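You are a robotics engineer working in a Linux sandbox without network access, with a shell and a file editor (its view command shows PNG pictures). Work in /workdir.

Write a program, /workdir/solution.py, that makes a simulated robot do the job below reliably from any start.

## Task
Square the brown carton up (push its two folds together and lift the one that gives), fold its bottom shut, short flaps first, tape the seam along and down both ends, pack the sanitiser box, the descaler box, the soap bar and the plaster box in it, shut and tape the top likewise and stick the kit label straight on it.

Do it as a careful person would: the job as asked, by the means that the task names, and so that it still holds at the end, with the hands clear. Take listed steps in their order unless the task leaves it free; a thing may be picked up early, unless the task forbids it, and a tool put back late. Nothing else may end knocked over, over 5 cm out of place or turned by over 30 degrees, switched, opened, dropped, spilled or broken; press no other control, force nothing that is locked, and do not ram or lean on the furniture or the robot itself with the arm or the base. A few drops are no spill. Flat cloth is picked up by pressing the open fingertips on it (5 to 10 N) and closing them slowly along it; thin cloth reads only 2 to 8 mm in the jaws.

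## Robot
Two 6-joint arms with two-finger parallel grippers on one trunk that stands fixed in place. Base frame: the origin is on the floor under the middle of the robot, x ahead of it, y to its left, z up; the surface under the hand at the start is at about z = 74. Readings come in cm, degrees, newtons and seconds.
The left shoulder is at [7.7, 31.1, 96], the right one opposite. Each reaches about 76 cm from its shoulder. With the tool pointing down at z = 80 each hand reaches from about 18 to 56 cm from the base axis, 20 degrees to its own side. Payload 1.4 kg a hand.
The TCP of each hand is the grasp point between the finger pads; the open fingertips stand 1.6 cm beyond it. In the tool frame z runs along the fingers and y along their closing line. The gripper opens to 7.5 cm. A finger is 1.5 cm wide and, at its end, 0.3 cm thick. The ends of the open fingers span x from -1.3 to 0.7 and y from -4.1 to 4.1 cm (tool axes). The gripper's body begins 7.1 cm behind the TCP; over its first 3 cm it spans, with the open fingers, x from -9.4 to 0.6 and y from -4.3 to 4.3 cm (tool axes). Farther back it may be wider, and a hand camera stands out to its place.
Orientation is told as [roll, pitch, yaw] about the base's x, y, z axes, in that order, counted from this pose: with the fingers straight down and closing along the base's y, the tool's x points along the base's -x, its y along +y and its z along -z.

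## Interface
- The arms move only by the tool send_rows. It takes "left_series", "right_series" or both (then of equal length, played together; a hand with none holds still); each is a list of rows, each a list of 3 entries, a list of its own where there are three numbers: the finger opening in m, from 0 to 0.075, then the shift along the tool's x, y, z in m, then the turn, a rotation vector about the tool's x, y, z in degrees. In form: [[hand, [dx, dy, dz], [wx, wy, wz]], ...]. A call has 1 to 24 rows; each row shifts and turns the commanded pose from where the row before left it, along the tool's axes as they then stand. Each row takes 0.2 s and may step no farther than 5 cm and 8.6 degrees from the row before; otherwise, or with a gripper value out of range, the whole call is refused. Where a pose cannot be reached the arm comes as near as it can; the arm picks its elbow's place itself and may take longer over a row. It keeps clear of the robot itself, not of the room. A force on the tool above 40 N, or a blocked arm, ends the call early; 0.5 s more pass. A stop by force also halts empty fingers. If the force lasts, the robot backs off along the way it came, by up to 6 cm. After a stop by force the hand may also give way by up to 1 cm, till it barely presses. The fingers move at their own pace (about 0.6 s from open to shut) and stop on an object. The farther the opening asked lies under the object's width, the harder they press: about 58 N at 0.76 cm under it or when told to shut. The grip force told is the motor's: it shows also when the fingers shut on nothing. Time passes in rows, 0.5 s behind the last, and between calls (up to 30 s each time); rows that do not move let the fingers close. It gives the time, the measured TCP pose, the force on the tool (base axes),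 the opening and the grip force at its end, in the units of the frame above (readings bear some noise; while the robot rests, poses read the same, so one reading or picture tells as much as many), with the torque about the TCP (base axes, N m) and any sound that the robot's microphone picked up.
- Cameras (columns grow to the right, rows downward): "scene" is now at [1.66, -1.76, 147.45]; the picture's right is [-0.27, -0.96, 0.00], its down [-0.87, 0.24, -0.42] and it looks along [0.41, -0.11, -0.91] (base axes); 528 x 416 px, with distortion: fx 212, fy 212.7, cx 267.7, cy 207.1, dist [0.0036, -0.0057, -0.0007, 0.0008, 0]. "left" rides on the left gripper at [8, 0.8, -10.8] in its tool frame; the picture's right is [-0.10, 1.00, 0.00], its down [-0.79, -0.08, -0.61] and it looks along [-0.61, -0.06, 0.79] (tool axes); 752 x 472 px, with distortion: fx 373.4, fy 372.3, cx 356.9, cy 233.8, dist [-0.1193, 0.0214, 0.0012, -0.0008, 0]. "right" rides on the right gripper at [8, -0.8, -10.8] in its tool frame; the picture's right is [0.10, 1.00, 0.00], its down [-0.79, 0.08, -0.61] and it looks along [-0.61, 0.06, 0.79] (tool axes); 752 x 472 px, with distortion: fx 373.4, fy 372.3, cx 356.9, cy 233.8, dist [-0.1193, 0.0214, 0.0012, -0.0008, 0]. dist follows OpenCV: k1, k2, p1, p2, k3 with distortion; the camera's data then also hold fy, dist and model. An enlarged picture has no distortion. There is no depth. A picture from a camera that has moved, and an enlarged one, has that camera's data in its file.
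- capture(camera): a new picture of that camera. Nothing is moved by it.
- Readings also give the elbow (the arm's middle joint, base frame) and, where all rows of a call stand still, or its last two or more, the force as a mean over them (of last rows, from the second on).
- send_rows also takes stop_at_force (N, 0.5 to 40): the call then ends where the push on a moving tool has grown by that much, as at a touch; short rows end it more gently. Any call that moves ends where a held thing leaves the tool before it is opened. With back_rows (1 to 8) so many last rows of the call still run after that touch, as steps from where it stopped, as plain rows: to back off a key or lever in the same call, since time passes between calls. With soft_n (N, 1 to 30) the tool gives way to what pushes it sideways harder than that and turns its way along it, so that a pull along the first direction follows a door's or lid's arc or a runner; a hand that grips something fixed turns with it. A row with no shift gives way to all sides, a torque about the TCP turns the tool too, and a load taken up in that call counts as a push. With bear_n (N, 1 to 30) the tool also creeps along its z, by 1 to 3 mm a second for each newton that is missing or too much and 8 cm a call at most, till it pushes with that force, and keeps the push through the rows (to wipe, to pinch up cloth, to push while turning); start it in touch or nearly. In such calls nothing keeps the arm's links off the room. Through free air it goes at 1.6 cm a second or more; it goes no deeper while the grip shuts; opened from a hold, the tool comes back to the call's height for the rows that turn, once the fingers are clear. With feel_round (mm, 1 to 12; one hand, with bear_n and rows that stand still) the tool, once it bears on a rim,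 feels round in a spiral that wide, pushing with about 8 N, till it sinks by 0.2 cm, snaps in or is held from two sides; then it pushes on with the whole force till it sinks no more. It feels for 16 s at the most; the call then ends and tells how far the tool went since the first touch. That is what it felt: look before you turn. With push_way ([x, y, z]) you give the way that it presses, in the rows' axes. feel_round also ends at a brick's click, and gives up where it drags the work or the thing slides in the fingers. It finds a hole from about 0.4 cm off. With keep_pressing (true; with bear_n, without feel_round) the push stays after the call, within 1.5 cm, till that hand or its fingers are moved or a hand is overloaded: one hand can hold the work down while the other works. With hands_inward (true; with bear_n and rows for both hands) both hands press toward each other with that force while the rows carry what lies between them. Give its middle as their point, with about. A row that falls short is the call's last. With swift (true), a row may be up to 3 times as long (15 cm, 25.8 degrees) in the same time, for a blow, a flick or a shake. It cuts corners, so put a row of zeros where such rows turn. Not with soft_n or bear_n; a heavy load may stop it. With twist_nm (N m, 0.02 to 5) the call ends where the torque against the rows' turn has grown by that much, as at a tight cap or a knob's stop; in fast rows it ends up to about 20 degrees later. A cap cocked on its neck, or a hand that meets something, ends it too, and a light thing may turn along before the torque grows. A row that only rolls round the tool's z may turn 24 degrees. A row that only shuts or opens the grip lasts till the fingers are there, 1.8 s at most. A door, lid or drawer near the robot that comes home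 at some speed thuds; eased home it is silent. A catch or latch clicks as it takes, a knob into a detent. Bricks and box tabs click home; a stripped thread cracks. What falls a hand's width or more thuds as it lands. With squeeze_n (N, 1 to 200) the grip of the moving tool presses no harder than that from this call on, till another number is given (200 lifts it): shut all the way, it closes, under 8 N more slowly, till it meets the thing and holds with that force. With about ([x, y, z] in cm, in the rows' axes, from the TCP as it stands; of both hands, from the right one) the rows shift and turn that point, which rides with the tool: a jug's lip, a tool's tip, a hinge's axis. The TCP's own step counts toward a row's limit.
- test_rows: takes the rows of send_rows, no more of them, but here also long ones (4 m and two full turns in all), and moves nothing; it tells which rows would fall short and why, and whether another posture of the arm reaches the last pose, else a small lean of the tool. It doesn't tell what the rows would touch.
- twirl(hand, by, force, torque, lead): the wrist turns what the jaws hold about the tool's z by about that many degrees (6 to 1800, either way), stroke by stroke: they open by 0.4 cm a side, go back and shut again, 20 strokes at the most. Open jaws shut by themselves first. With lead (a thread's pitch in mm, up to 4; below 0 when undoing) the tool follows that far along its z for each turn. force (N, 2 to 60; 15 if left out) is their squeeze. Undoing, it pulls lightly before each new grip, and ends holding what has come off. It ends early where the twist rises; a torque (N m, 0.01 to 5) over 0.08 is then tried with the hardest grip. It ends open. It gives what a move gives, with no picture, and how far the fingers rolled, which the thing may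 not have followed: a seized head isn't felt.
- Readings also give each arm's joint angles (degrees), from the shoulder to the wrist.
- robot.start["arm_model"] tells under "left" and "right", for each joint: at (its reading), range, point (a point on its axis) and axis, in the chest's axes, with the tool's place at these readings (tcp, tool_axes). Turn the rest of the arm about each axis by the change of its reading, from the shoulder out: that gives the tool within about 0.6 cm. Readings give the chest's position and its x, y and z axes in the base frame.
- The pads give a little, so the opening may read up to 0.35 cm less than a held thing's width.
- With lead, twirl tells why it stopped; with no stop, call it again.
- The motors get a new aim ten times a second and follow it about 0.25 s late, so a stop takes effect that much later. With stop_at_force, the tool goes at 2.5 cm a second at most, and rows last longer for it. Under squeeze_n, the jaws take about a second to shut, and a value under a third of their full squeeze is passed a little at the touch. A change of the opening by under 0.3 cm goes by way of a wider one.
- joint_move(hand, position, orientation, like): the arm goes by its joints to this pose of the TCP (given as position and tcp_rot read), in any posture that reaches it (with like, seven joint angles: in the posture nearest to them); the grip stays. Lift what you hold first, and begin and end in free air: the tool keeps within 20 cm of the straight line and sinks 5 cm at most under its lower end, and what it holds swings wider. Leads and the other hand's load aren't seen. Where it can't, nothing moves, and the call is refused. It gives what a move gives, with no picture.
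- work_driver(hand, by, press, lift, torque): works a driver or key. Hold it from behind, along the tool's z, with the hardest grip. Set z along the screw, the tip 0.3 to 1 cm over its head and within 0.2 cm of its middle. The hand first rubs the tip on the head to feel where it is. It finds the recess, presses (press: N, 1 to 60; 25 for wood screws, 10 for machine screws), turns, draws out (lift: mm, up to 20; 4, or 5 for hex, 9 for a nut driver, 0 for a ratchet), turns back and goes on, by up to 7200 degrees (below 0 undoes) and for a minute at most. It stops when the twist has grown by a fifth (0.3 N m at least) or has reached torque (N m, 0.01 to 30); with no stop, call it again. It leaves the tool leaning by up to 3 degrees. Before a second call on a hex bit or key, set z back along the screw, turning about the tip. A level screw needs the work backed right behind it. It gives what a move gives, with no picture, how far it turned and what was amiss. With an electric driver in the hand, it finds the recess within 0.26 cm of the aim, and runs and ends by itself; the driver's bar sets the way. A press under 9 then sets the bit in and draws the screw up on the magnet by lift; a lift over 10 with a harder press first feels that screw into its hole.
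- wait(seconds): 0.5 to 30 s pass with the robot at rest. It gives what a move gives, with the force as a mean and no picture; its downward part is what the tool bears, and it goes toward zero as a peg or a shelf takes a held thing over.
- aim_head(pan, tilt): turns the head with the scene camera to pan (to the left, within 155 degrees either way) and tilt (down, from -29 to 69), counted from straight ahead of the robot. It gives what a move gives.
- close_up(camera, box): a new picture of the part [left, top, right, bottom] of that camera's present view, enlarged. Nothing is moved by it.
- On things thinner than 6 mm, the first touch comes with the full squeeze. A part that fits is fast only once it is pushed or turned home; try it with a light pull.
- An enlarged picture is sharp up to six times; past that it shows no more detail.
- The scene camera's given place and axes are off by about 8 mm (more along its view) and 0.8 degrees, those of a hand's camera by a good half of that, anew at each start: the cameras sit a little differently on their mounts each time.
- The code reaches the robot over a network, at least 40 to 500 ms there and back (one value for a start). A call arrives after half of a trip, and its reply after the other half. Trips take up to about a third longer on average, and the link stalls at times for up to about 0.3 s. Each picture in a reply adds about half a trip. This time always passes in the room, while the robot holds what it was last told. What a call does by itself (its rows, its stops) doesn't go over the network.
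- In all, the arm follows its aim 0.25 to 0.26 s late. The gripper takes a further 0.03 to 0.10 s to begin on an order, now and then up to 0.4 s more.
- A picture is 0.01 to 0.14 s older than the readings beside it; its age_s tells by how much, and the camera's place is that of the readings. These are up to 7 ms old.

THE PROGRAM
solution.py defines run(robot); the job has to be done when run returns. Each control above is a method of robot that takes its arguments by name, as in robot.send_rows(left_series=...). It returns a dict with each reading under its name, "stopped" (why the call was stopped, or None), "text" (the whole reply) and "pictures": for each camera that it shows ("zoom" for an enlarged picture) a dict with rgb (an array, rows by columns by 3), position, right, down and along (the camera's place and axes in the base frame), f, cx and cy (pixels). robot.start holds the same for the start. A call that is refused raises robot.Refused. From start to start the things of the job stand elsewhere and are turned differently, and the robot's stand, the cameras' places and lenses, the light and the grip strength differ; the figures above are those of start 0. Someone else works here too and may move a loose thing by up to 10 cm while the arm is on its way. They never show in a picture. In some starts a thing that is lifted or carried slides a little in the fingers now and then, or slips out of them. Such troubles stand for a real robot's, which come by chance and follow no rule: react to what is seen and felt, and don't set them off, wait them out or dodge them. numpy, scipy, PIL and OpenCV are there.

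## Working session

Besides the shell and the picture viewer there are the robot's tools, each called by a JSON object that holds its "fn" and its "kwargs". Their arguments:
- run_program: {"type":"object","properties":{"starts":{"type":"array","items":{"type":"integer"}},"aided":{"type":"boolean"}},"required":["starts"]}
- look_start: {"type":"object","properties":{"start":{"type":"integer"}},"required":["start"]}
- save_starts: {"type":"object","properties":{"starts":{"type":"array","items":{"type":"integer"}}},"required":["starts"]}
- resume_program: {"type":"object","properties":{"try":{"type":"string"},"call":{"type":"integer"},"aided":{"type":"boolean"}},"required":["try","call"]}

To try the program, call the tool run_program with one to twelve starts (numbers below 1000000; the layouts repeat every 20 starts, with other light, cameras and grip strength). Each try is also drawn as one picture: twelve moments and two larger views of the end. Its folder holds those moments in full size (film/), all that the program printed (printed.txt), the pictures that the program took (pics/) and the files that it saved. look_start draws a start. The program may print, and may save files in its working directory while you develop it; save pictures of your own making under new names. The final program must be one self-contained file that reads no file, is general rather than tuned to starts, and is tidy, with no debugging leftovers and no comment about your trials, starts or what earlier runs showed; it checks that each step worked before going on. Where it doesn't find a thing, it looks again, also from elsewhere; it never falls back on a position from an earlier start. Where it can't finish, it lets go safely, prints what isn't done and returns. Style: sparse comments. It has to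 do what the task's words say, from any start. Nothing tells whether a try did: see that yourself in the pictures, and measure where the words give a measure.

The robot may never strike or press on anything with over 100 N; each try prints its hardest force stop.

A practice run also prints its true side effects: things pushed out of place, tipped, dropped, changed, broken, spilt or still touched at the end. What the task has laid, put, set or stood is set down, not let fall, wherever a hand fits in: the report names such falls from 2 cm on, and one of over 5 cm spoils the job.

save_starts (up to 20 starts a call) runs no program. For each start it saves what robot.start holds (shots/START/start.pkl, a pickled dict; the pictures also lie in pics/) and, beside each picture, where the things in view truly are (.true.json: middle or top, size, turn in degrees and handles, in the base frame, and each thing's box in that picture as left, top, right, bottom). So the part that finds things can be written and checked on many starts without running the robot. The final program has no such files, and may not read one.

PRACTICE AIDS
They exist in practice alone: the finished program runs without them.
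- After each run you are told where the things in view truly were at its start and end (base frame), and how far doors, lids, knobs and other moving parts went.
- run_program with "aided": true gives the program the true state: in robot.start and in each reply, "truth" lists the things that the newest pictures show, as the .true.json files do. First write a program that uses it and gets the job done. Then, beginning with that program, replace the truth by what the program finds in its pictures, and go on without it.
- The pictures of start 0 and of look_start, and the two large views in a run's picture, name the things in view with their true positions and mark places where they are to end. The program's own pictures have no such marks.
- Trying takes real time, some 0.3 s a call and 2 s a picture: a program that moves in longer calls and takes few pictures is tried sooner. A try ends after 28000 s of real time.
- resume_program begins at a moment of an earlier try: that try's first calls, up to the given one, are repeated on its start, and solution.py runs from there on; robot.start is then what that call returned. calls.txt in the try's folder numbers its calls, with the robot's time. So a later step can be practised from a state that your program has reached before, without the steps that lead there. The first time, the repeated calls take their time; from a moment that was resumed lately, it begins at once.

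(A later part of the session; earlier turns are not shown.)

```bash
cd /workdir; cat src/e_things.py
```

```text
# ---------------------------------------------------------------- the carton

NEAR, PORT, FAR, STARBOARD = range(4)
LYING, INVERTED, UPRIGHT, FACING, AVERTED = 'lying', 'inverted', 'upright', 'facing', 'averted'
ON_END = {FACING: -90, AVERTED: 90}
LONG, SHORT, FLAP = 10.17, 7.17, 7.15


class Carton(Place):
    """The carton about its middle: u along its long walls, corner the angle between two walls, and the
    flaps' angles (0 straight, 90 shut) at the end that is up or, when it lies, to the right of u."""

    def __init__(self, stance, values):
        super().__init__(values[:2], values[2])
        self.stance, self.values = stance, np.array(values, float)
        self.corner, self.flaps = values[3], self.values[4:]
        self.axes = self.R @ Rx(90 * (stance == LYING)) @ Ry(ON_END.get(stance, 0))
        height = {LYING: 0.3 + SHORT * sin(self.corner), INVERTED: 12.2, UPRIGHT: 5.25}.get(stance, LONG + 0.2)
        self.middle = self.o + height * Z
        self.rim = height + 5.05
        self.top = self.rim + 0.25

    def changed(self, place=None, corner=None, flaps=(), stance=None):
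        values = self.values.copy()
        if place:
            values[:3] = *place.o[:2], place.yaw
        if corner:
            values[3] = corner
        for side, angle in dict(flaps).items():
            values[4 + side] = angle
        return Carton(stance or self.stance, values)

    def panels(self):
        """Four walls and their flaps, each as a corner and its two sides."""
        s, t = LONG * X, SHORT * vec(cos(self.corner), sin(self.corner), 0)
        corners = [-s - t, t - s, s + t, s - t, -s - t]
        panels = []
        for side, angle in enumerate(self.flaps):
            first, run = corners[side], corners[side + 1] - corners[side]
            way, rim = unit(run), 4.7 + 0.35 * (side % 2)
            inward = vec(way[1], -way[0], 0)
            panels += [(first - 5.05 * Z, run, (5.05 + rim) * Z),
                       (first + 0.35 * way + rim * Z, run - 0.7 * way, FLAP * (inward * sin(angle) + Z * cos(angle)))]
            if self.stance in (LYING, INVERTED):
                panels.append((first + 0.35 * way - 5.05 * Z, run - 0.7 * way, (5.05 - rim - FLAP) * Z))
        panels = np.array(panels) @ self.axes.T
        panels[:, 0] += self.middle
        return panels

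    def solids(self, panels=None):
        panels = self.panels() if panels is None else panels
        normals = np.cross(panels[:, 1], panels[:, 2])
        normals *= 0.18 / np.linalg.norm(normals, axis=1, keepdims=True)
        faces = np.array([(1, 0, 0), (1, 1, 0), (1, 0, 1), (1, 1, 1)]) @ panels
        return np.concatenate([faces + normals[:, None], faces - normals[:, None]], axis=1)

    def blocks(self):
        return [Block(first + (a + b) / 2, frame(np.cross(a, b), a), vec(norm(a) / 2, norm(b) / 2, 0.2))
                for first, a, b in self.panels()]

    def seam(self, end):
        """The middle line of a strip over the upper (1) or lower (-1) end: its near tail, its length and its far
        tail, each as points and the way that they face."""
        tail, along = np.linspace(0.8, 3.2, 4)[:, None], np.linspace(-9, 9, 19)[:, None]
        near, far = ((side * 10.35 * X + end * (5.25 - tail) * Z, side * X) for side in (-1, 1))
        return [(self.middle + points @ self.axes.T, self.axes @ normal)
                for points, normal in (near, (along * X + end * 5.25 * Z, end * Z), far)]

    def lines(self, eye, panels):
        """Points on the panels' edges that show from the eye, each with its piece of the edge."""
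        t = (np.arange(7) + 0.5) / 7
        mix = np.array([(1, a, b) for a, b in zip(np.r_[t, 0 * t, 0 * t + 1], np.r_[0 * t + 1, t, t])])
        points = (mix @ panels).reshape(-1, 3)
        ways = panels[:, [1] * 7 + [2] * 14].reshape(-1, 3) / 7
        rays = (eye - points) / np.linalg.norm(eye - points, axis=1, keepdims=True)
        dual = np.linalg.inv(np.stack([panels[:, 1], panels[:, 2], np.cross(panels[:, 1], panels[:, 2])], axis=1))
        start, slope = (points - panels[:, :1]) @ dual, rays @ dual
        reach = -start[..., 2] / (slope[..., 2] + 1e-12)
        hit = start[..., :2] + reach[..., None] * slope[..., :2]
        shown = ~((reach > 0.45) & (abs(hit - 0.5) < 0.5).all(axis=2)).any(axis=0)
        return points[shown], ways[shown]


class CartonFit:
    """Fits the carton's outline and edges to one picture."""

    STEPS = vec(0.7, 0.7, 3, 3, 8, 8, 8, 8)

    def __init__(self, view):
        self.view = view
        self.card, self.tape = view.tint(CARD), view.tint(TAPE)
        self.evidence = (2 * self.card + self.tape - 1) * view.clear
        self.strength = view.edges()

    def score(self, carton):
        panels = carton.panels()
        strength, length = self.strength(*carton.lines(self.view.eye, panels))
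        outline = self.view.total(self.evidence, carton.solids(panels)) / self.view.scale(carton.middle) ** 2
        return outline + 0.8 * (strength - 0.3) @ length

    def polish(self, carton, free, rounds=2):
        def made(x):
            values = carton.values.copy()
            values[free] = x
            return Carton(carton.stance, values)
        return made(climb(lambda x: self.score(made(x)), carton.values[free], self.STEPS[free], rounds))

    def search(self, guess, yaws):
        """The guess at each of these yaws, laid over the largest patch of card."""
        z = guess.middle[2]
        return [Carton(guess.stance, self.view.centred(lambda pose: Carton(guess.stance, pose).solids(),
                                                       np.r_[0, 0, yaw, guess.values[3:]], pixels, z))
                for _, pixels in self.view.blobs(self.card, z, 3.5)[:1] for yaw in yaws]

    def fit(self, guess, flaps=(), corners=(), yaws=()):
        """The best fit; flaps tells for each flap that may have moved the range of its angle."""
        flaps = dict(flaps)
        guesses = [guess.changed(corner=corner) for corner in corners] or [guess]
        guesses += [found for one in guesses for found in self.search(one, yaws)]
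        best = max((self.polish(one, [0, 1, 2], 1) for one in sorted(guesses, key=self.score)[-3:]), key=self.score)
        free = [0, 1, 2] + ([3] if best.corner > 10 else []) + [4 + side for side in flaps]
        for _ in range(2):
            for side, (low, high) in flaps.items():
                best = max((best.changed(flaps={side: angle}) for angle in np.arange(low, high + 1, 5)), key=self.score)
            best = self.polish(best, free)
        return best

    def taped(self, carton, points):
        """At which points of its middle line the carton is of a deeper colour than it is to both sides."""
        left, middle, right = (self.view.sample(self.view.saturation, points + b * carton.v) for b in (-5.2, 0, 5.2))
        return (middle > 0.575 * (left + right)) & (middle > 0.25)

    def tape_score(self, carton):
        """How far the strip on the bottom shows where this stance has it."""
        return sum((2 * self.taped(carton, points) - 1).sum()
                   for points, normal in carton.seam(1 if carton.stance == INVERTED else -1)
                   if normal @ (self.view.eye - points[0]) > 0)

    def match(self, carton):
        """How much of the fitted outline is card, and how much of the card round it is in that outline."""
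        brown, solids = np.maximum(self.card, self.tape), carton.solids()
        inside = self.view.total(self.card * self.view.clear, solids)
        around = self.view.total(self.card * self.view.clear, [carton.middle + 1.25 * (s - carton.middle) for s in solids]
                                 + list(solids))
        return min(self.view.share(brown, solids), inside / max(1, around))


# ---------------------------------------------------------------- the other things

GOODS = {'sanitiser box': (GREEN, vec(8.2, 4.6, 3.6)), 'descaler box': (RED, vec(7.8, 4.4, 3.0)),
         'soap bar': (ORANGE, vec(7.5, 4.6, 2.6)), 'plaster box': (BLUE, vec(7.0, 4.2, 2.8))}
CIRCLE = np.array([(cos(a), sin(a), 0) for a in range(0, 360, 15)])
GUN_HANDLE = cuboid(vec(0.1, 0, 0), np.eye(3), vec(6.2, 1.1, 1.5))
GUN_ROLL = np.vstack([vec(12.7, 2.6, w) + 5.4 * CIRCLE for w in (-2.4, 2.4)])
GUN_ROLLER = vec(23.3, -3.2, 0)
GUN_HEIGHT = 2.9
LABEL = np.array([(a, b, 0) for a in (-4.5, 4.5) for b in (-3, 3)], float)
LABEL_HEIGHT = 7.5
BOARD = 0.8


class Good(Place):
    """One of the goods, lying with its length along u at some height over the table."""

    def __init__(self, name, origin, yaw, floor):
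        super().__init__(origin, yaw)
        self.name, self.floor, self.size = name, floor, GOODS[name][1]
        self.middle = self(0, 0, floor + self.size[2] / 2)
        self.shape = Block(self.middle, self.R, self.size / 2)


def fit_outline(view, mask, solids_of, starts, core_of=None):
    """The x, y and yaw at which solids best hold a mask and their core is best filled by it."""
    inside, outside = mask * view.clear, (1 - mask) * view.clear

    def score(pose):
        return view.total(inside, solids_of(pose)) - view.total(outside, (core_of or solids_of)(pose))
    return climb(score, max(starts, key=score), (0.5, 0.5, 4), 3)


def find_flat(view):
    """The flat carton; the slots between its flaps tell which way round it lies."""
    fit = CartonFit(view)
    carton = fit.fit(Carton(LYING, (0, 0, 0, 3.5, 0, 0, 0, 0)), yaws=range(0, 180, 10))

    def slots(one):
        lines = np.array([[one(a, side * b, 1.1) for side in (-1, 1) for b in range(6, 12)]
                          for a in np.arange(-3.8, -1.9, 0.1)])
        return view.sample(view.light, lines).mean(axis=1).min()
    carton = fit.polish(min(carton, carton.changed(Place(carton.o, wrap(carton.yaw + 180))), key=slots), [0, 1, 2])
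    return carton if fit.match(carton) > 0.85 else None


def find_gun(view):
    """The place of the gun's handle, with u toward its roller."""
    z, red, tape = TABLE + GUN_HEIGHT, view.tint(RED), view.tint(TAPE)

    def solids(pose):
        return [vec(*pose[:2], z) + part @ Rz(pose[2]).T for part in (GUN_HANDLE, GUN_ROLL)]
    for area, pixels in view.blobs(tape, z, 1.5)[:3]:
        if area > 30:
            roll = view.lift(np.argwhere(view.patch(pixels)).mean(axis=0)[::-1], z)
            starts = [np.r_[(roll - Rz(yaw) @ GUN_ROLL.mean(axis=0))[:2], yaw] for yaw in range(0, 360, 5)]
            pose = fit_outline(view, np.maximum(red, tape), solids, starts)
            handle = solids(pose)[:1]
            if (view.share(np.maximum(red, tape), solids(pose)) > 0.8 and view.share(red, handle) > 0.6
                    and view.total(red, handle) > 12 * view.scale(roll) ** 2):
                return Place(pose, wrap(pose[2]))
    return None


def find_good(view, name, floor):
    colour, size = GOODS[name]
    z = TABLE + floor + size[2]

    def box(pose):
        return [cuboid(*Good(name, pose, pose[2], floor).shape)]

    def lid(pose):
        return [box(pose)[0][1::2]]
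    best = (0.8, None)
    for area, pixels in view.blobs(view.tint(colour), z, 2.6):
        mask = view.patch(pixels) * view.clear
        if 8 < area < 70 and (mask * (view.saturation < 0.2) * (view.value > GREY)).sum() > 0.06 * mask.sum():
            starts = [view.centred(box, vec(0, 0, yaw), np.argwhere(mask)[:, ::-1], z) for yaw in range(0, 180, 15)]
            pose = fit_outline(view, mask, box, starts, lid)
            match = min(view.share(mask, lid(pose)), view.total(mask, box(pose)) / mask.sum())
            best = max(best, (match, Good(name, pose, pose[2], floor)), key=lambda pair: pair[0])
    return best[1]


def find_label(view):
    """The place of the label, with u from its free end into its slate blue feeder, against which three edges show."""
    z, slate = TABLE + LABEL_HEIGHT, view.tint(SLATE) * (view.value < 0.45)
    sides = [([(a, 3 * side, 0) for a in np.linspace(-1.5, 4, 12)], side * Y) for side in (-1, 1)]
    sides.append(([(4.5, b, 0) for b in np.linspace(-2.5, 2.5, 12)], X))

    def across(image, pose, offset):
        points = np.array([np.array(points) + offset * out for points, out in sides])
        return view.sample(image, vec(*pose[:2], z) + points @ Rz(pose[2]).T)

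    def contrast(pose, width=0.2):
        return (across(view.light, pose, -width) - across(view.light, pose, width)).mean()
    for area, pixels in view.blobs(slate, z, 0.8, 0.8):
        paper = np.argwhere(view.patch(pixels) * (view.value > 0.55))[:, ::-1]
        if 30 < area < 260 and len(paper):
            middle = view.lift(paper.mean(axis=0), z)
            starts = [np.r_[(middle - back * Rz(yaw) @ X)[:2], yaw] for yaw in range(-180, 180, 10) for back in (0, 1, 2)]
            pose = climb(contrast, max(starts, key=lambda pose: contrast(pose, 0.8)), (0.4, 0.4, 4), 3)
            if across(slate, pose, 0.8).mean(axis=1).min() > 0.5 and across(view.value, pose, -0.4).mean(axis=1).min() > 0.55:
                return Place(pose, wrap(pose[2]))
    return None


def find_step(view, places, half):
    """Of these places, the one along whose v the table's plane most clearly turns brighter toward u."""
    across = np.linspace(-half, half, 40)[:, None]

    def contrast(place):
        near, far = (place(a, 0) + across * place.v for a in (-0.7, 0.7))
        seen = view.sample(view.clear, near) * view.sample(view.clear, far)
        return np.mean(seen * np.clip(view.sample(view.light, far) - view.sample(view.light, near), -0.2, 0.2))
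    best = max(places, key=contrast)
    return best if contrast(best) > 0.06 else None


def find_edge(view, carton):
    """The table's front edge; the robot's own stand hides one that is very near."""
    places = [Place((x, carton.o[1]), yaw) for x in np.arange(20, carton.o[0] - 7, 0.5) for yaw in range(-6, 7, 2)]
    return (places and find_step(view, places, 30)) or Place((19, 0), 0)


def find_wall(view, gun):
    """The foot of the wall to the right of the gun; where none shows, one is taken to be near."""
    places = [Place((60, y), yaw) for y in gun.o[1] - np.arange(14, 45, 0.5) for yaw in range(-96, -83, 2)]
    return find_step(view, places, 14) or Place((60, gun.o[1] - 25), -90)


def find_leaflet(view):
    """The middle of the foot of the leaflet that stands on the table, found by its drawings of cartons."""
    drawings = [view.lift(pixels, TABLE) for area, pixels in view.blobs(view.tint((27, 14, 0.3, 2, 9)), TABLE, 1, 1.2)
                if 12 < area < 130]
    if len(drawings) < 2:
        return None
    lowest = sorted(drawings, key=lambda points: points[:, 0].min())[:2]
    x, y = lowest[0][:, 0].min(), 0.93 * np.mean([points[:, 1].mean() for points in lowest])
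    places = [Place((x - back, y), yaw) for back in np.arange(-3, 9, 0.5) for yaw in range(-30, 31, 2)]
    return find_step(view, places, 16) or Place((x - 4, y), 0)


FINGERTIP = np.array([(x, y * thick, z) for z, thick, back in ((1.3, 0.3, -0.5), (-1.4, 0.65, -3.0))
                      for x in (0.6, back) for y in (-1, 1)])


def find_fingertip(view, p, R, within):
    """The pixel at which the TCP of a shut hand shows, or None; both edges of its dark grey tip must stand out."""
    scale, apex = view.scale(p), view.project(p + 1.3 * R[:, 2])
    finger = view.cover([p + FINGERTIP @ R.T])
    rim = np.ones((int(0.6 * scale) | 1,) * 2, np.uint8)
    offsets = np.dstack(np.indices(finger.shape)[::-1]) - apex
    near = np.linalg.norm(offsets, axis=2) < 2 * scale
    outside, inside = (cv2.dilate(finger, rim) - finger) * near, (finger - cv2.erode(finger, rim)) * near
    left, top, width, height = cv2.boundingRect(outside)
    way = offsets[inside > 0].mean(axis=0)
    side = offsets @ vec(-way[1], way[0]) > 0
    tone = np.minimum(view.light, np.log(0.55)) + np.clip(2 * view.saturation - 0.3, 0, 0.5)
    score = 1.0
    for half in side, ~side:
        kernel = sum(sign * (part * half) / (part * half).sum() for sign, part in ((1.0, outside), (-1.0, inside)))
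        contrast = cv2.matchTemplate(tone.astype(np.float32),
                                     kernel[top:top + height, left:left + width].astype(np.float32), cv2.TM_CCORR)
        score = score * np.sqrt(np.maximum(contrast, 0))
    rows, columns = np.indices(score.shape)
    score[np.hypot(rows - top, columns - left) > within * scale] = 0
    _, best, _, at = cv2.minMaxLoc(score)
    return view.project(p) + at - (left, top) if best > 0.2 else None
```

```bash
cd /workdir; cat src/h_flaps.py
```

```text
# ---------------------------------------------------------------- flaps

class Flap:
    """A flap at the carton's upper end, about one point of its hinge."""

    def __init__(self, carton, side, shift=0.0):
        across, sign = Rz(carton.corner) @ carton.u, 1 if side in (PORT, FAR) else -1
        self.along, offset, drop = (carton.u, SHORT * across, 0) if side % 2 else (across, LONG * carton.u, 0.35)
        self.inward = sign * Rz(-90 if side % 2 else 90) @ self.along
        self.hinge = carton(0, 0, carton.rim - drop) + shift * self.along + sign * offset

    def out(self, angle):
        return self.inward * sin(angle) + Z * cos(angle)

    def normal(self, angle):
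        return self.out(angle + 90)

    def point(self, angle, r, gap=0.0):
        return self.hinge + r * self.out(angle) - gap * self.normal(angle)

    def angle(self, fingertip):
        inward, up = (fingertip - self.hinge) @ self.inward, fingertip[2] - self.hinge[2]
        return np.degrees(np.arctan2(inward, up) + np.arcsin(0.5 / max(1, np.hypot(inward, up))))

    def pinch(self, slant, angle, back=0.0, force=ZERO, grip=None, facing=1):
        R = frame(self.along * sin(slant) - self.out(angle) * cos(slant), -facing * self.along)
        p = self.point(angle, 4.6 + back / 3) - back * R[:, 2]
        return Way(p, R, force, np.cross(self.hinge - p, force), grip)

    def approach(self, axes, angle):
        return [tip(self.point(angle, r, 3), axes(angle), grip=0) for r in (9, 5.3)]

    def stroke(self, axes, start, end):
        return self.approach(axes, start) + [tip(self.point(a, 5.3), axes(a)) for a in np.linspace(start, end, 5)]

    def retreat(self, axes, angle):
        path = ((90, 5.3, 0.5), (75, 5.3, 1.5), (45, 5.3, 3.5), (20, 8, 3)) if angle >= 90 else ((0, 5.3, 2), (-10, 8, 3))
        return [tip(self.point(*at), axes(at[0])) for at in path]


def leaning(along, azimuth, first, last=None):
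    """Tool axes for each angle of a flap, with the lean going from a first to a last one."""
    return lambda angle: lean(Rz(azimuth) @ along, np.interp(angle, (10, 70), (first, last or first)), -along)


def steady(R):
    return lambda angle: R


class Folder(Squarer):
    """Folds the flaps of the standing carton, and moves it or turns it over."""

    SHUT = 77
    SLANTS = (0, 0.55), (0.25, 0.5), (0.4, 0.4), (0.5, 0.3), (0.25, 0.9), (0.8, 0.6), (0.8, 1.2), (1.4, 1.4)

    def true_up(self):
        """Takes both long flaps and pushes the two folds together, far past square: the walls spring back."""
        self.park()
        seeing = {'flaps': {PORT: (-60, 0), STARBOARD: (-20, 10)}, 'corners': (40, 55, 70, 85, 100)}
        carton = self.see_carton(**seeing)
        if carton.corner > 85:
            return
        sides, bends, end = {LEFT: PORT, RIGHT: STARBOARD}, {LEFT: -22, RIGHT: -10}, 137

        def way(name, slant, place, corner, effort=0.0, back=0.0, grip=None):
            push = -self.hands[name].arm.side * effort * Rz(corner) @ place.v
            angle = carton.flaps[sides[name]] if place is carton else bends[name]
            pinch = Flap(carton.changed(place, corner), sides[name], 0.5).pinch(slant, angle, back, push, grip)
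            return pinch._replace(torque=pinch.torque - SHORT * effort * Z)
        first, last = (carton, carton.corner), (self.spot, 90)
        stations = [(carton.toward(self.spot, t), carton.corner + t * (end - carton.corner), 1.5 + 3.5 * t)
                    for t in np.linspace(0.2, 1, 5)]
        slants = {name: self.choose(name, options, lambda slant: [
            way(name, slant, *station) for station in ((*first, 0, 7), first, *stations[::2], (*last, 0, 7))],
            ('carton', 'arm')) for name, options in ((LEFT, (50, 60, 40)), (RIGHT, (0, 15, -15, 30)))}

        def both(*stations, **options):
            self.move(**{name: [way(name, slants[name], *station) for station in stations] for name in HANDS}, **options)
        for name in HANDS:
            self.travel(name, way(name, slants[name], *first, 0, 7, 4.5))
        self.confirm_carton()
        both((*first, 0, 3.5), step=2)
        self.settle(*HANDS)
        both(first, step=1.5)
        self.settle(*HANDS)
        self.grip_card(*HANDS)
        both(*stations, step=1, hold=1)
        for effort in 6.5, 8, 9.5:
            lags = [hand.goal.p - hand.p for hand in (self.left, self.right)]
            if (lags[0] - lags[1]) @ Rz(end) @ self.spot.v < 1.2:
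                break
            both((self.spot, end, effort), step=1, hold=1)
        self.call('wait', seconds=5)
        both((self.spot, (end + 90) / 2, 1), last, step=1, hold=1)
        both((*last, 0, 0, 5), hold=3)
        both((*last, 0, 7), step=2)
        self.keep(carton.changed(self.spot, 90))
        self.park()
        if self.see_carton(**seeing).corner < 83:
            raise Trouble('the carton has not come square')

    def see_standing(self, **options):
        """Sees the carton, and first brings it back if it has left its spot."""
        self.park()
        for _ in range(3):
            carton = self.see_carton(**options)
            if norm(carton.o - self.spot.o) < 3.5 and abs(wrap(carton.yaw - self.spot.yaw)) < 9:
                return carton
            upright = [side for side in (PORT, FAR, STARBOARD) if abs(carton.flaps[side]) < 35]
            if upright:
                self.drag(upright)
            else:
                self.carry()
        raise Trouble('the carton does not stay on its spot')

    def drag(self, sides):
        """Slides the carton onto its spot by one of these flaps."""
        carton = self.carton

        def ways(side, slant, facing):
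            flaps = [Flap(carton.changed(carton.toward(self.spot, t)), side) for t in (0, 0, 0.25, 0.5, 0.75, 1, 1)]
            return [flap.pinch(slant, carton.flaps[side], back, grip=grip, facing=facing)
                    for flap, back, grip in zip(flaps, (7, 0, 0, 0, 0, 0, 7), (4, 4, 0, 0, 0, 0, 4))]
        name, *grasp = max(itertools.product(HANDS, sides, (0, 20, -20, 40, -40, 55), (1, -1)),
                           key=lambda option: self.ease(option[0], ways(*option[1:]), ('carton', 'arm')))
        before, first, *carried, after = ways(*grasp)
        self.travel(name, before)
        self.confirm_carton()
        self.go(name, first, step=2)
        self.settle(name)
        self.grip_card(name)
        self.go(name, [raised(way, 0.4) for way in carried], step=1.2, hold=2)
        self.set_grip(name, 4)
        self.go(name, after, step=2)
        self.keep(carton.changed(self.spot))
        self.park(name)

    def carry(self, turn=0):
        """Lifts the carton between two fingertips and sets it on its spot; spinning them turns it upright."""
        carton, spot = self.carton, self.spot
        centre = carton.middle + 1.15 * carton.axes[:, 2] * (-1 if carton.stance == INVERTED else 1)
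        start, height = Place(centre, carton.yaw), centre[2] - TABLE
        rolls = np.linspace(-0.545 * turn, 0.545 * turn, 1 + abs(turn) // 45)
        high, low = (17, 6) if turn else (height + 2, height - 0.3)
        path = [(start, high, roll) for roll in rolls] + [(start.toward(spot, t), high - 1, rolls[-1]) for t in (0.5, 1)]
        first, last = (start, height, rolls[0]), (spot, low, rolls[-1])
        steer = {name: ZERO for name in HANDS}

        def way(name, slant, place, z, roll, force=7.5, gap=0.0):
            arm = self.hands[name].arm
            point, inward = place(0, -arm.side * (7.35 + gap), z), arm.side * place.v
            R = frame(inward + slant[0] * place.u - slant[1] * Z, -X)
            for _ in range(4):
                R = R @ Rz(arm.side * (roll - arm.solve(point - 1.4 * R[:, 2], R)[0][5]))
            return tip(point, R, force * inward + (force > 0) * steer[name], 0)
        slants = {name: self.choose(name, self.SLANTS, lambda slant: [
            way(name, slant, place, z, 0.95 * roll, 0, gap) for place, z, roll in (first, *path, last)
            for gap in (0, 4)], ('carton', 'arm'))
            for name in HANDS}

        def both(*stations, **options):
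            self.move(**{name: [way(name, slants[name], *station) for station in stations] for name in HANDS}, **options)

        def level():
            """Two soft arms that press on each other slide apart unless each is pushed back in line."""
            for name, hand in self.hands.items():
                lag = hand.goal.p - hand.p
                steer[name] = np.clip(0.7 * steer[name] + 0.9 * (lag - (lag @ carton.v) * carton.v), -3.5, 3.5)
        for name in HANDS:
            self.travel(name, way(name, slants[name], start, height + 4, rolls[0], 0, 6))
        self.confirm_carton()
        both((*first, 0, 3), step=2)
        self.settle(*HANDS)
        both((*first, 0), step=1)
        both(first, step=0.7, hold=2)
        self.rescue = lambda: self.move(step=1, **{name: Way(vec(*hand.p[:2], TABLE + 10.5), force=hand.goal.force)
                                                  for name, hand in self.hands.items()})
        for station in ((start, (height + high) / 2, rolls[0]), path[0], *path, last):
            both(station, step=2 if station[1] == high else 1)
            level()
        self.rescue = None
        both((*last, 0), step=1)
        both((*last, 0, 4), (spot, low + 5, rolls[-1], 0, 6.5), step=1.5)
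        self.keep(Carton(UPRIGHT, (*spot.o[:2], spot.yaw, 90, 0, 0, 0, 0)) if turn else carton.changed(spot))
        self.park()

    def turn_over(self):
        turns = {INVERTED: 180, FACING: 90, AVERTED: -90, UPRIGHT: 0}
        self.park()
        for _ in range(3):
            guesses = [Carton(stance, (*self.carton.values[:3], 90, *[90 * (stance == INVERTED)] * 4)) for stance in turns]
            stance = self.see_carton(*guesses, by_tape=True).stance
            if stance == UPRIGHT:
                return
            self.carry(turns[stance])
        raise Trouble('the carton has not turned over')

    @contextlib.contextmanager
    def holding(self, name, side, bent):
        """Holds the carton by one flap, and gives the way that does so against a force."""
        flap, angle = Flap(self.carton, side, 2 if side == PORT else -1), self.carton.flaps[side]
        pinch, slants = flap.pinch, (40, 50, 60) if side == PORT else (20, 30, 40, 50)
        slant = self.choose(name, slants, lambda slant: [pinch(slant, angle, 7), pinch(slant, bent)], ('carton', 'arm'))
        self.travel(name, pinch(slant, angle, 7, grip=4))
        self.confirm_carton()
        self.go(name, pinch(slant, angle), step=2)
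        self.settle(name)
        self.grip_card(name)
        self.go(name, pinch(slant, bent, force=-5 * Z), step=1)
        self.refit(self.carton.changed(flaps={side: bent}))
        yield lambda force: pinch(slant, bent, force=force - 5 * Z)
        self.park(OTHER[name])
        self.go(name, pinch(slant, bent))
        self.set_grip(name, 4)
        self.go(name, pinch(slant, bent, 7), step=2)
        self.park(name)

    def press(self, name, flap, axes, angle, end, force, brace, r=5.3):
        """Bends a flap stage by stage, harder where it lags, while the other hand takes up the push."""
        for _ in range(12):
            goal, way = min(angle + 24, end), min(90, angle + 14)
            point = flap.point(goal, np.interp(goal, (90, 130), (r, r - 1)), 0.5)
            self.move(step=0.6, **{name: tip(point, axes(goal), force * flap.normal(way)),
                                   OTHER[name]: brace(force * cos(way))})
            now = flap.angle(self.hands[name].fingertip)
            if now > end - 5 or 136 < now < angle + 1:
                return
            if now < min(angle + 10, end):
                force += 1.2
            angle = max(now, angle)
        if angle < end - 20:
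            raise Trouble('a flap does not give')

    def fold(self, name, flap, options, start, end, hold, force=4.5, seconds=5):
        axes = self.choose(name, options, lambda axes: flap.stroke(axes, start, end), ('carton', 'arm'))
        above, behind = flap.approach(axes, start)
        self.travel(name, above)
        self.go(name, behind, step=2)
        self.settle(name)
        self.go(name, tip(flap.point(start, 5.3, 0.5), axes(start)), step=1)
        self.press(name, flap, axes, start if start < -25 else max(0, start), end, force,
                   lambda push: hold(-push * flap.inward))
        self.call('wait', seconds=seconds)
        self.go(name, flap.retreat(axes, end), step=1.5)

    def splay(self):
        """Bends the near flap outward, to make room for the hand in the carton."""
        ranges = {NEAR: (-90, 10), FAR: (-15, 15)}
        carton = self.see_standing(flaps=ranges)
        if carton.flaps[NEAR] < -55:
            return
        with self.holding(RIGHT, FAR, 0) as hold:
            flap = Flap(self.carton, NEAR, 1)
            flap.inward = -flap.inward
            options = [leaning(-carton.v, 0, angle) for angle in (20, 30, 40, 48)]
            self.fold(LEFT, flap, options, -carton.flaps[NEAR], 110,
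                      lambda force: hold(force / 2 - 4 * Z))
            self.keep(self.carton.changed(flaps={NEAR: -72}))
        if self.see_carton(flaps=ranges).flaps[NEAR] > -55:
            raise Trouble('the near flap has not bent outward')

    def start_near_flap(self):
        """Bends the near flap halfway in; from then on it keeps the walls square."""
        ranges = {NEAR: (-90, 90), PORT: (-50, 10), FAR: (-15, 15)}
        carton = self.see_standing(flaps=ranges)
        angle, u = carton.flaps[NEAR], carton.u
        if angle > 30:
            return
        with self.holding(RIGHT, FAR, 0) as hold:
            if angle < -25:
                options = [steady(thin(Rz(azimuth) @ u, slant)) for slant, azimuth in ((52, -15), (58, -25), (58, -40), (62, -55))]
                self.fold(LEFT, Flap(self.carton, NEAR, 2), options, angle, 30, hold, force=3.5)
                self.keep(self.carton.changed(flaps={NEAR: 0}))
            self.fold(LEFT, Flap(self.carton, NEAR), [leaning(u, -15, 52, 40), leaning(u, -25, 55, 45)], -5, 125, hold)
            self.keep(self.carton.changed(flaps={NEAR: 70}))
        if self.see_carton(flaps=ranges).flaps[NEAR] < 30:
            raise Trouble('the near flap has not bent inward')

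    def shut_short_flaps(self):
        """Bends both short flaps far down into the carton, so that they spring back no more than level."""
        ranges = {NEAR: (55, 100), PORT: (-50, 10), FAR: (-15, 100)}
        carton = self.see_standing(flaps=ranges)
        far, u = carton.flaps[FAR], carton.u
        with self.holding(LEFT, PORT, -30 if carton.stance == INVERTED else -15) as hold:
            self.fold(RIGHT, Flap(self.carton, NEAR), [leaning(u, 15, 15)], 60, 150, hold, seconds=12)
            self.keep(self.carton.changed(flaps={NEAR: 88}))
            if far < self.SHUT:
                options = [leaning(u, azimuth, slant, 24) for slant, azimuth in ((30, 0), (38, 8), (45, 12), (52, 15))]
                self.fold(RIGHT, Flap(self.carton, FAR), options, far - 10, 150, hold, seconds=12)
                self.keep(self.carton.changed(flaps={FAR: 88}))
        if min(self.see_carton(flaps=ranges).flaps[[NEAR, FAR]]) < self.SHUT:
            raise Trouble('a short flap stands too high')

    def bend_long_flap(self, name):
        """Bends the long flap on this hand's side down, with the other hand against the opposite wall."""
        other, ranges = OTHER[name], {PORT: (-50, 80), STARBOARD: (-20, 80)}
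        carton = self.see_standing(flaps=ranges)
        u, v, sides = carton.u, carton.v, {LEFT: PORT, RIGHT: STARBOARD}
        flap, opposite = Flap(carton, sides[name], -2), Flap(carton, sides[other], -2)
        start = carton.flaps[sides[name]] - 10
        if start > 28:
            return
        options = {LEFT: [frame(-k * v + j * u - Z, -u) for k, j in ((0.6, 0.7), (0.7, 1), (0.9, 1.3))],
                   RIGHT: [frame(0.6 * v + 0.25 * u - Z, -X)]}

        def wall(R, force=0.0, gap=0.6, z=-1.2):
            return tip(opposite.point(0, z, gap), R, force * opposite.inward, 0)
        axes = self.choose(name, map(steady, options[name]), lambda axes: flap.stroke(axes, start, 90), ('carton', 'arm'))
        R = self.choose(other, options[other], lambda R: [wall(R, 0, 5, 7), wall(R)], ('carton', 'arm'))
        above, behind = flap.approach(axes, start)
        self.travel(name, above)
        self.travel(other, wall(R, 0, 6, 8))
        self.confirm_carton()
        self.move(step=2, **{name: behind, other: wall(R, 0, 4)})
        self.settle(*HANDS)
        self.move(step=1, **{name: tip(flap.point(start, 5.3, 0.5), axes(0)), other: wall(R)})
        self.press(name, flap, axes, start + 15, 90, 6.5, lambda push: wall(R, push), r=5.8)
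        self.call('wait', seconds=3)
        self.move(step=1.5, **{name: flap.retreat(axes, 90), other: [wall(R, 0, 4)] * 3 + [wall(R, 0, 6, 7)]})
        self.keep(carton.changed(flaps={sides[name]: 52}))
        self.park()
        if self.see_carton(flaps=ranges).flaps[sides[name]] < 38:
            raise Trouble('a long flap has not bent down')
```

```bash
cd /workdir; cat src/i_tape.py src/j_pack.py
```

```text
# ---------------------------------------------------------------- taping

class Grasp(namedtuple('Grasp', 'p R')):
    """The tool's pose in the axes of the gun that it holds."""

    WEIGHT = 4.5 * Z

    def lying(self, place, z=0.0, load=0, grip=None):
        return Way(place(0, 0, GUN_HEIGHT + z) + place.R @ self.p, place.R @ self.R, load * self.WEIGHT,
                   load * np.cross(7 * place.u, self.WEIGHT), grip)

    def rolling(self, roller, along, pitch, force=ZERO):
        """The way that has the roller at a point, with the gun pitched down ahead by this angle."""
        axes = frame(np.cross(along, Z), along * cos(pitch) - Z * sin(pitch))
        arm = axes @ (GUN_ROLLER - self.p)
        return Way(roller - arm, axes @ self.R, force + self.WEIGHT,
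                   np.cross(arm, force) + np.cross(6 * axes[:, 0], self.WEIGHT))

    def points(self, hand, points):
        """Where points of the gun are, by the hand's readings."""
        return hand.p + (points - self.p) @ self.R @ hand.R.T

    def balls(self):
        balls = np.array([(-3.5, 0, 0, 2), (1, 0, 0, 2), (12.7, 2.6, 0, 5.6), (19, -0.5, 0, 3), (23, -2.5, 0, 2.6)])
        return np.c_[(balls[:, :3] - self.p) @ self.R, balls[:, 3]]


SHIFTING = Grasp(vec(2, 0, -0.7), lean(X, 10, -X))
TAPING = Grasp(vec(4, 0, -0.7), lean(X, 25, X))


class Taper(Folder):
    """Tapes the seam with the gun in the right hand, while the left one holds the long flaps down."""

    STEEP, SHALLOW, PUSH = 70, 44, 5.3

    def __init__(self, robot):
        super().__init__(robot)
        self.home = None

    def gun_ease(self, place, grasp):
        ways = [grasp.lying(place, z, grip=5) for z in (0, 10 if grasp is TAPING else 6)]
        return self.ease(RIGHT, ways, ('table', 'gun', 'arm'))

    def choose_rest(self):
        """A place for the gun from which it can be taken the right way round for taping."""
        zone = [self.spot.block((-14, 17), (-13, 10), (0, 9))]

        def free(place):
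            outline = np.vstack([place.outline((-6.2, 7), (-1.5, 1.5), 3), place.outline((7, 24.6), (-4.6, 8), 3)])
            return min(gaps(np.c_[outline, np.zeros(len(outline))], zone).min(), self.gap(outline, ('gun', 'stand')) - 2,
                       self.inside(place(2, 0)) - 3, 3) - 0.1 * norm(place.o - self.gun.o) - 0.02 * place.yaw
        places = [Place((x, y), yaw) for x in range(26, 51, 3) for y in range(-72, -41, 3) for yaw in range(20, 101, 10)]
        return max(sorted(places, key=free)[-250:], key=lambda place: 3 * free(place) + min(
            10, self.gun_ease(place, SHIFTING), self.gun_ease(place, TAPING)))

    def take_gun(self, grasp, height):
        gun = self.gun
        self.travel(RIGHT, grasp.lying(gun, 8, grip=5))
        self.confirm('tape gun', find_gun, gun, vec(20, 20, 0))
        self.move(right=grasp.lying(gun, 5))
        self.settle(RIGHT)
        self.move(right=grasp.lying(gun), step=1.5)
        self.settle(RIGHT)
        self.set_grip(RIGHT, 0, squeeze_n=200)
        if not 1.7 < self.right.opening < 2.8:
            raise Trouble("the gun's handle is not in the jaws")
        del self.things['gun']
        self.loads[RIGHT] = grasp.balls()
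        self.rescue = lambda: self.put_gun(grasp, gun)
        self.move(right=grasp.lying(gun, height, 1), step=1.5, hold=1)

    def put_gun(self, grasp, place):
        if self.right.opening > 1.2:
            height = np.clip(self.right.goal.p[2] - grasp.lying(place).p[2], 3, 12)
            self.travel(RIGHT, grasp.lying(place, height, 1), ('table',) * int(height < 5), step=2)
            self.move(right=grasp.lying(place, 2, 1), step=1.5)
            self.settle(RIGHT)
            self.move(right=[grasp.lying(place, 0, 1), grasp.lying(place)], step=0.7, hold=1)
            self.set_grip(RIGHT, 5)
            self.move(right=grasp.lying(place, 8))
        self.rescue, self.loads[RIGHT] = None, self.loads[RIGHT][:0]
        self.keep_gun(place)
        self.park(RIGHT)

    def shift_gun(self, place):
        self.take_gun(SHIFTING, 3)
        self.put_gun(SHIFTING, place)
        if norm(self.see_gun().o - place.o) > 2.5 or abs(wrap(self.gun.yaw - place.yaw)) > 12:
            raise Trouble('the gun does not lie where it should')

    def ready_gun(self):
        self.park()
        if self.gun_ease(self.see_gun(), TAPING) < 4:
            self.home = self.home or self.gun
            self.shift_gun(self.choose_rest())

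    def return_gun(self):
        if self.home:
            self.park()
            self.see_gun()
            if norm(self.gun.o - self.home.o) > 2.5 or abs(wrap(self.gun.yaw - self.home.yaw)) > 12:
                self.shift_gun(self.home)

    def hold_flaps(self):
        """Presses both long flaps shut, with one finger on each."""
        carton = self.carton

        def fingers(z, force=0.0, posture=None):
            a, turn, slant = posture or chosen
            way = Rz(turn) @ carton.u
            return tip(carton(a, 0, carton.top + 0.15 + z), lean(way, slant, -way), -force * Z, 6)
        chosen = self.choose(LEFT, ((-4, -15, 45), (-4, -22, 52), (-5.5, -28, 55)),
                             lambda posture: [fingers(z, 0, posture) for z in (0, 9)], ('carton', 'arm'))
        self.travel(LEFT, fingers(9))
        self.confirm_carton()
        self.move(left=fingers(6))
        self.settle(LEFT)
        self.move(left=[fingers(3, 3), fingers(0, 12), fingers(0, 17)], step=1, hold=2)
        self.keep(carton.changed(flaps=enumerate([90] * 4)))

    def change_hold(self):
        """Takes the left hand out of the gun's way, to the edge of its own flap."""
        carton = self.carton

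        def finger(R, z, force=0.0):
            return tip(carton(1, 5, carton.top + z), R, -force * Z, 0)
        R = self.choose(LEFT, [frame(j * carton.u - k * carton.v - Z, -carton.u)
                               for k, j in ((0.8, 0.5), (1, 0.8), (1.3, 1.1))],
                        lambda R: [finger(R, 0), finger(R, 4)], ('carton', 'arm'))
        p = self.left.goal.p
        self.move(left=[Way(p), Way(p + 2 * Z - carton.u), Way(p + 3 * Z + 6 * carton.v)], step=1.5)
        self.move(left=[finger(R, 3), finger(R, 0), finger(R, 0, 14)], step=1.5)

    def sight_gun(self, grasp):
        return grasp

    def run_tape(self):
        """Rolls a strip up the far wall, along the seam and down the near wall, and cuts it there."""
        carton, grasp, steep, shallow = self.carton, TAPING, self.STEEP, self.SHALLOW
        u = carton.u

        def at(a, z, pitch, force=ZERO):
            return grasp.rolling(carton(a, 0, carton.top + z), u, pitch, force)

        def roll(*ways, step=0.7, hold=0):
            self.move(right=ways, step=step, hold=hold)
            a, _, z = carton.local(grasp.points(self.right, GUN_ROLLER))
            return a, z - carton.top
        self.travel(RIGHT, at(15, 1, steep), step=2, hold=2)
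        grasp = self.sight_gun(grasp)
        roll(at(14, -3, steep), at(13, -4.2, steep), step=1.5, hold=2)
        self.settle(RIGHT)
        self.sounds, push = '', self.PUSH
        far, _ = roll(at(11.65, -4.2, steep), at(11.65, -4.2, steep, -push * u), step=0.4, hold=3)
        far = np.clip(far, 9.5, 14)
        roll(at(far, -4.2, steep, -push * u), step=0.4, hold=3)
        roll(at(far, -2.5, steep, -push * u), step=0.4)
        far = min(far, roll(at(far, -0.5, steep, -push * u), step=0.4)[0])
        a, _ = roll(at(far, 2, steep, -3 * u), step=0.4, hold=1)
        _, z = roll(at(min(a, far - 2.5), 1.3, steep, -6 * Z), step=0.5, hold=1)
        _, z = roll(at(far - 4.5, np.clip(z, -1, 3.5), steep, -6 * Z), step=0.5, hold=1)
        level = np.clip(z, -1, 3.5)
        self.change_hold()
        roll(at(far - 13, level, 55, -6 * Z))
        level = np.clip(roll(at(far - 19, level, shallow, -6 * Z))[1], -1, 3.5)
        if not any(roll(at(a, level, shallow, -5 * Z), hold=1)[1] < level - 0.7 for a in far - np.arange(19.7, 26, 0.7)):
            raise Trouble('the roller has not come to the near edge')
        near = far - 23.3
        roll(at(near, level - 1.3, shallow, 2 * u - 3 * Z), at(near, level - 2.5, shallow, push * u))
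        roll(at(near, level - 6, shallow, push * u), step=0.5, hold=2)
        roll(at(near, level - 6, shallow + 10, push * u))
        roll(at(near - 2, level - 5, shallow + 6), step=1)
        roll(at(near - 3, 5, 60), step=1)

    def tape(self):
        self.ready_gun()
        self.see_standing(flaps={PORT: (30, 90), STARBOARD: (30, 90)})
        gun = self.gun
        self.take_gun(TAPING, 12)
        self.hold_flaps()
        self.run_tape()
        self.move(left=[Way(self.left.goal.p), Way(self.left.goal.p + 6 * Z + 6 * self.carton.v)], step=1.5)
        self.park(LEFT)
        self.put_gun(TAPING, gun)
        self.see_carton()


# ---------------------------------------------------------------- packing and labelling

def on_good(good, shift, slant, up=0.0, grip=None):
    return Way(good(shift, 0, good.floor + good.size[2] - 0.2 + up), lean(good.u, slant, -good.u), grip=grip)


class Packer(Taper):
    """Packs the goods two by two, and sticks the label on."""

    SLOTS = {'sanitiser box': (2.2, 1), 'descaler box': (2.6, -1), 'soap bar': (-5.9, -1), 'plaster box': (-6.1, 1)}

    def packing_grasp(self, good):
        """Each box is held at the end that will be nearer to the carton's middle."""
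        return (1.5 - good.size[0] / 2, 10) if self.SLOTS[good.name][0] > 0 else (good.size[0] / 2 - 1.7, 6)

    def good_ease(self, name, good, *grasp):
        return self.ease(name, [on_good(good, *grasp, up, 7) for up in (0, 7)], ('table', 'arm', good.name))

    def ends(self, good):
        return [Good(good.name, good.o, good.yaw + turn, good.floor) for turn in (0, 180)]

    def take_good(self, name, good, *grasp):
        hand = self.hands[name]
        self.travel(name, on_good(good, *grasp, 7, 7))
        self.confirm(good.name, lambda view: find_good(view, good.name, good.floor), good, vec(9, 9, 0))
        self.go(name, on_good(good, *grasp, 3), step=2)
        self.settle(name)
        self.go(name, on_good(good, *grasp), step=1)
        self.settle(name)
        self.set_grip(name, 0, squeeze_n=20)
        self.go(name, on_good(good, *grasp), hold=2)
        if abs(hand.opening - good.size[1] + 0.1) > 0.5:
            raise Trouble(f'the {good.name} is not in the jaws')
        way = on_good(good, *grasp)
        self.loads[name] = np.array([np.r_[(good.middle + a * good.u - way.p) @ way.R, 2.6] for a in (-2, 2)])
        del self.things[good.name]
        self.rescue = lambda: self.put_good(name, good, *grasp)
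        self.go(name, on_good(good, *grasp, 7), step=2)

    def put_good(self, name, good, *grasp):
        if self.hands[name].opening > 3:
            self.travel(name, on_good(good, *grasp, 7))
            self.go(name, on_good(good, *grasp, 2), step=2)
            self.settle(name)
            self.go(name, on_good(good, *grasp, -0.2), step=1, hold=1)
            self.set_grip(name, 7)
            self.go(name, on_good(good, *grasp, 7))
        self.rescue, self.loads[name] = None, self.loads[name][:0]
        self.keep_good(good)
        self.park(name)

    def packable(self, good):
        return max(self.good_ease(RIGHT, end, *self.packing_grasp(end)) for end in self.ends(good))

    def plan_relay(self, good):
        """How a hand best sets a box down nearer to where the right one can take it for packing."""
        def free(place):
            outline = place.outline((-4.5, 4.5), (-4.2, 4.2), 0.5)
            return min(self.room(outline, (good.name,)), self.inside(outline), 3)
        table = [Good(good.name, (x, y), yaw, 0) for x in range(22, 48, 3) for y in range(-46, 12, 3)
                 for yaw in range(-60, 91, 30)]
        places = [(min(4 * gap, self.packable(place)), place) for place in table for gap in [free(place)] if gap > 0.5]
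        places += [(self.packable(place), place) for old in self.board if old.name not in self.things
                   for place in [Good(good.name, old.o, old.yaw, BOARD)]]
        places = sorted(((min(worth, 9) - 0.04 * norm(place.o - good.o), place) for worth, place in places),
                        key=lambda pair: -pair[0])
        best = (-np.inf, None)
        for name in HANDS:
            grasps = [(min(9, self.good_ease(name, end, 0, slant)) - 0.04 * abs(slant), end, slant)
                      for slant in range(-40, 41, 10) for end in self.ends(good)]
            for taking, end, slant in sorted(grasps, key=lambda grasp: -grasp[0])[:3]:
                for worth, place in places:
                    if taking < 0 or min(taking, worth) <= best[0]:
                        break
                    for turned in self.ends(place):
                        putting = self.good_ease(name, turned, 0, slant)
                        if putting > 1 and min(taking, worth, putting) > best[0]:
                            best = (min(taking, worth, putting), (name, end, turned, slant))
        return best

    def bring_near(self, good):
        for _ in range(2):
            ease = self.packable(good)
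            worth, relay = self.plan_relay(good) if ease < 5 else (ease, None)
            if worth < ease + 2:
                break
            name, end, place, slant = relay
            self.take_good(name, end, 0, slant)
            self.put_good(name, place, 0, slant)
            good = self.see_good(good.name, place.floor)
        return good

    def packed(self, name):
        """Whether a box shows in the carton."""
        carton = self.carton
        view = self.look(carton.middle, vec(13, 13, 5))
        mouth = view.cover([cuboid(carton(0, 0, carton.rim), carton.R, vec(9.7, 6.7, 0))])
        return any(area > 6 for area, _ in view.blobs(view.tint(GOODS[name][0]) * mouth, TABLE + 3, 2.6))

    def pack(self, name):
        carton = self.see_standing()
        if name not in self.things and self.packed(name):
            return
        good = self.bring_near(self.see_good(name, self.goods[name].floor))
        shift, slant = self.packing_grasp(good)
        good = max(self.ends(good), key=lambda end: self.good_ease(RIGHT, end, shift, slant))
        a, row = self.SLOTS[name]
        entry = min(a, -2.5 - shift)

        def inside(a, aside, up):
            box = Good(name, carton(a, 3.1 * row * aside), carton.yaw, 0.8 + 0.4 * aside + up)
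            way, tilt = on_good(box, shift, slant), rot((13 if a > 0 else 12) * row * aside * carton.u)
            return Way(box.middle + tilt @ (way.p - box.middle), tilt @ way.R)
        self.take_good(RIGHT, good, shift, slant)
        self.travel(RIGHT, inside(entry, 0, 20))
        self.confirm_carton()
        self.move(right=inside(entry, 0, 17), step=2)
        self.settle(RIGHT)
        self.move(right=[inside(entry, 0, 7), inside(entry, 1, 4.3)], step=1)
        self.settle(RIGHT)
        self.move(right=[inside(entry, 1, 1), inside(a, 1, 1)], step=1, hold=1)
        self.move(right=inside(a, 1, -0.3), step=0.7, hold=1)
        self.rescue, self.loads[RIGHT] = None, self.loads[RIGHT][:0]
        self.set_grip(RIGHT, good.size[1] + 1.2)
        self.move(right=[inside(a, 1, 4.3), inside(entry, 0, 7)], step=1)
        self.move(right=inside(entry, 0, 19), step=2)
        self.park()
        self.see_carton()
        if not self.packed(name):
            raise Trouble(f'the {name} does not show in the carton')

    def stick_label(self):
        """The left hand lays the label beside the seam, and the right one presses it on."""
        carton = self.see_standing()
        feeder, row = self.see_label(), -3.6

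        def pinch(place, a, b, z, pitch, side, grip=None):
            return tip(place(a, b, z), frame(place.u * cos(pitch) - Z * sin(pitch), side * place.v), grip=grip)
        pitch, side = self.choose(LEFT, list(itertools.product((20, 26, 32, 40), (1, -1))), lambda option: [
            pinch(feeder, -9, 0, LABEL_HEIGHT, *option, 3), pinch(feeder, -3.2, 0, LABEL_HEIGHT, *option),
            pinch(carton, -3.2, row, carton.top + 1, option[0] + 8, option[1])], ('feeder', 'carton', 'arm'))
        self.travel(LEFT, pinch(feeder, -9, 0, LABEL_HEIGHT, pitch, side, 3), hold=1)
        self.settle(LEFT)
        self.move(left=pinch(feeder, -3.2, 0, LABEL_HEIGHT, pitch, side), step=1)
        self.settle(LEFT)
        self.set_grip(LEFT, 0, squeeze_n=200)
        self.move(left=[pinch(feeder, a, 0, LABEL_HEIGHT + z, pitch, side)
                        for a, z in ((-3.4, 1), (-4, 2.5), (-5, 4.5), (-7, 7.5))], step=0.7)

        def laying(a, z):
            return pinch(carton, a, row, carton.top + z, pitch + 8, side)

        def arc(angle):
            return laying(4.5 - 7.7 * cos(angle), 7.7 * sin(angle))
        self.travel(LEFT, laying(-3.2, 8.4))
        self.settle(LEFT)
        self.confirm_carton()
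        self.move(left=raised(arc(35), 1.5), step=1.5)
        self.settle(LEFT)
        self.move(left=[arc(angle) for angle in (35, 25, 15, 7)], step=0.5, hold=1)

        def finger(R, a, b, z, force=0.0):
            return tip(carton(a, row + b, carton.top + z), R, -force * Z, 0)

        def dab(a, b):
            self.move(right=[finger(R, a, b, 1.5), finger(R, a, b, 0), finger(R, a, b, 0, 5.5)], step=1, hold=2)

        def lift(by):
            self.move(right=[Way(self.right.goal.p), Way(self.right.goal.p + by * Z)], step=1.5)
        R = self.choose(RIGHT, [frame(k * carton.v + j * carton.u - Z, x) for k in (0.3, 0.6, 1) for j in (-0.3, 0, 0.3)
                                for x in (-carton.u, carton.u, -carton.v)],
                        lambda R: [finger(R, a, 0, z) for a in (3, 0) for z in (0, 4)], ('carton',))
        self.travel(RIGHT, finger(R, 2.5, 0, 4))
        self.settle(RIGHT)
        dab(2.5, 0)
        lift(1.5)
        dab(0, 0)
        self.set_grip(LEFT, 0.8)
        self.move(left=laying(-6, 1.2), step=0.5, hold=1)
        self.move(left=laying(-12, 5), step=1)
        self.park(LEFT)
        for spot in (-2, 0), (-3.7, 2), (-3.7, -2), (0, -2), (3.7, -2), (3.7, 2), (0, 2):
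            lift(1.5)
            dab(*spot)
        lift(5)
        self.park()
        self.see_carton()
```

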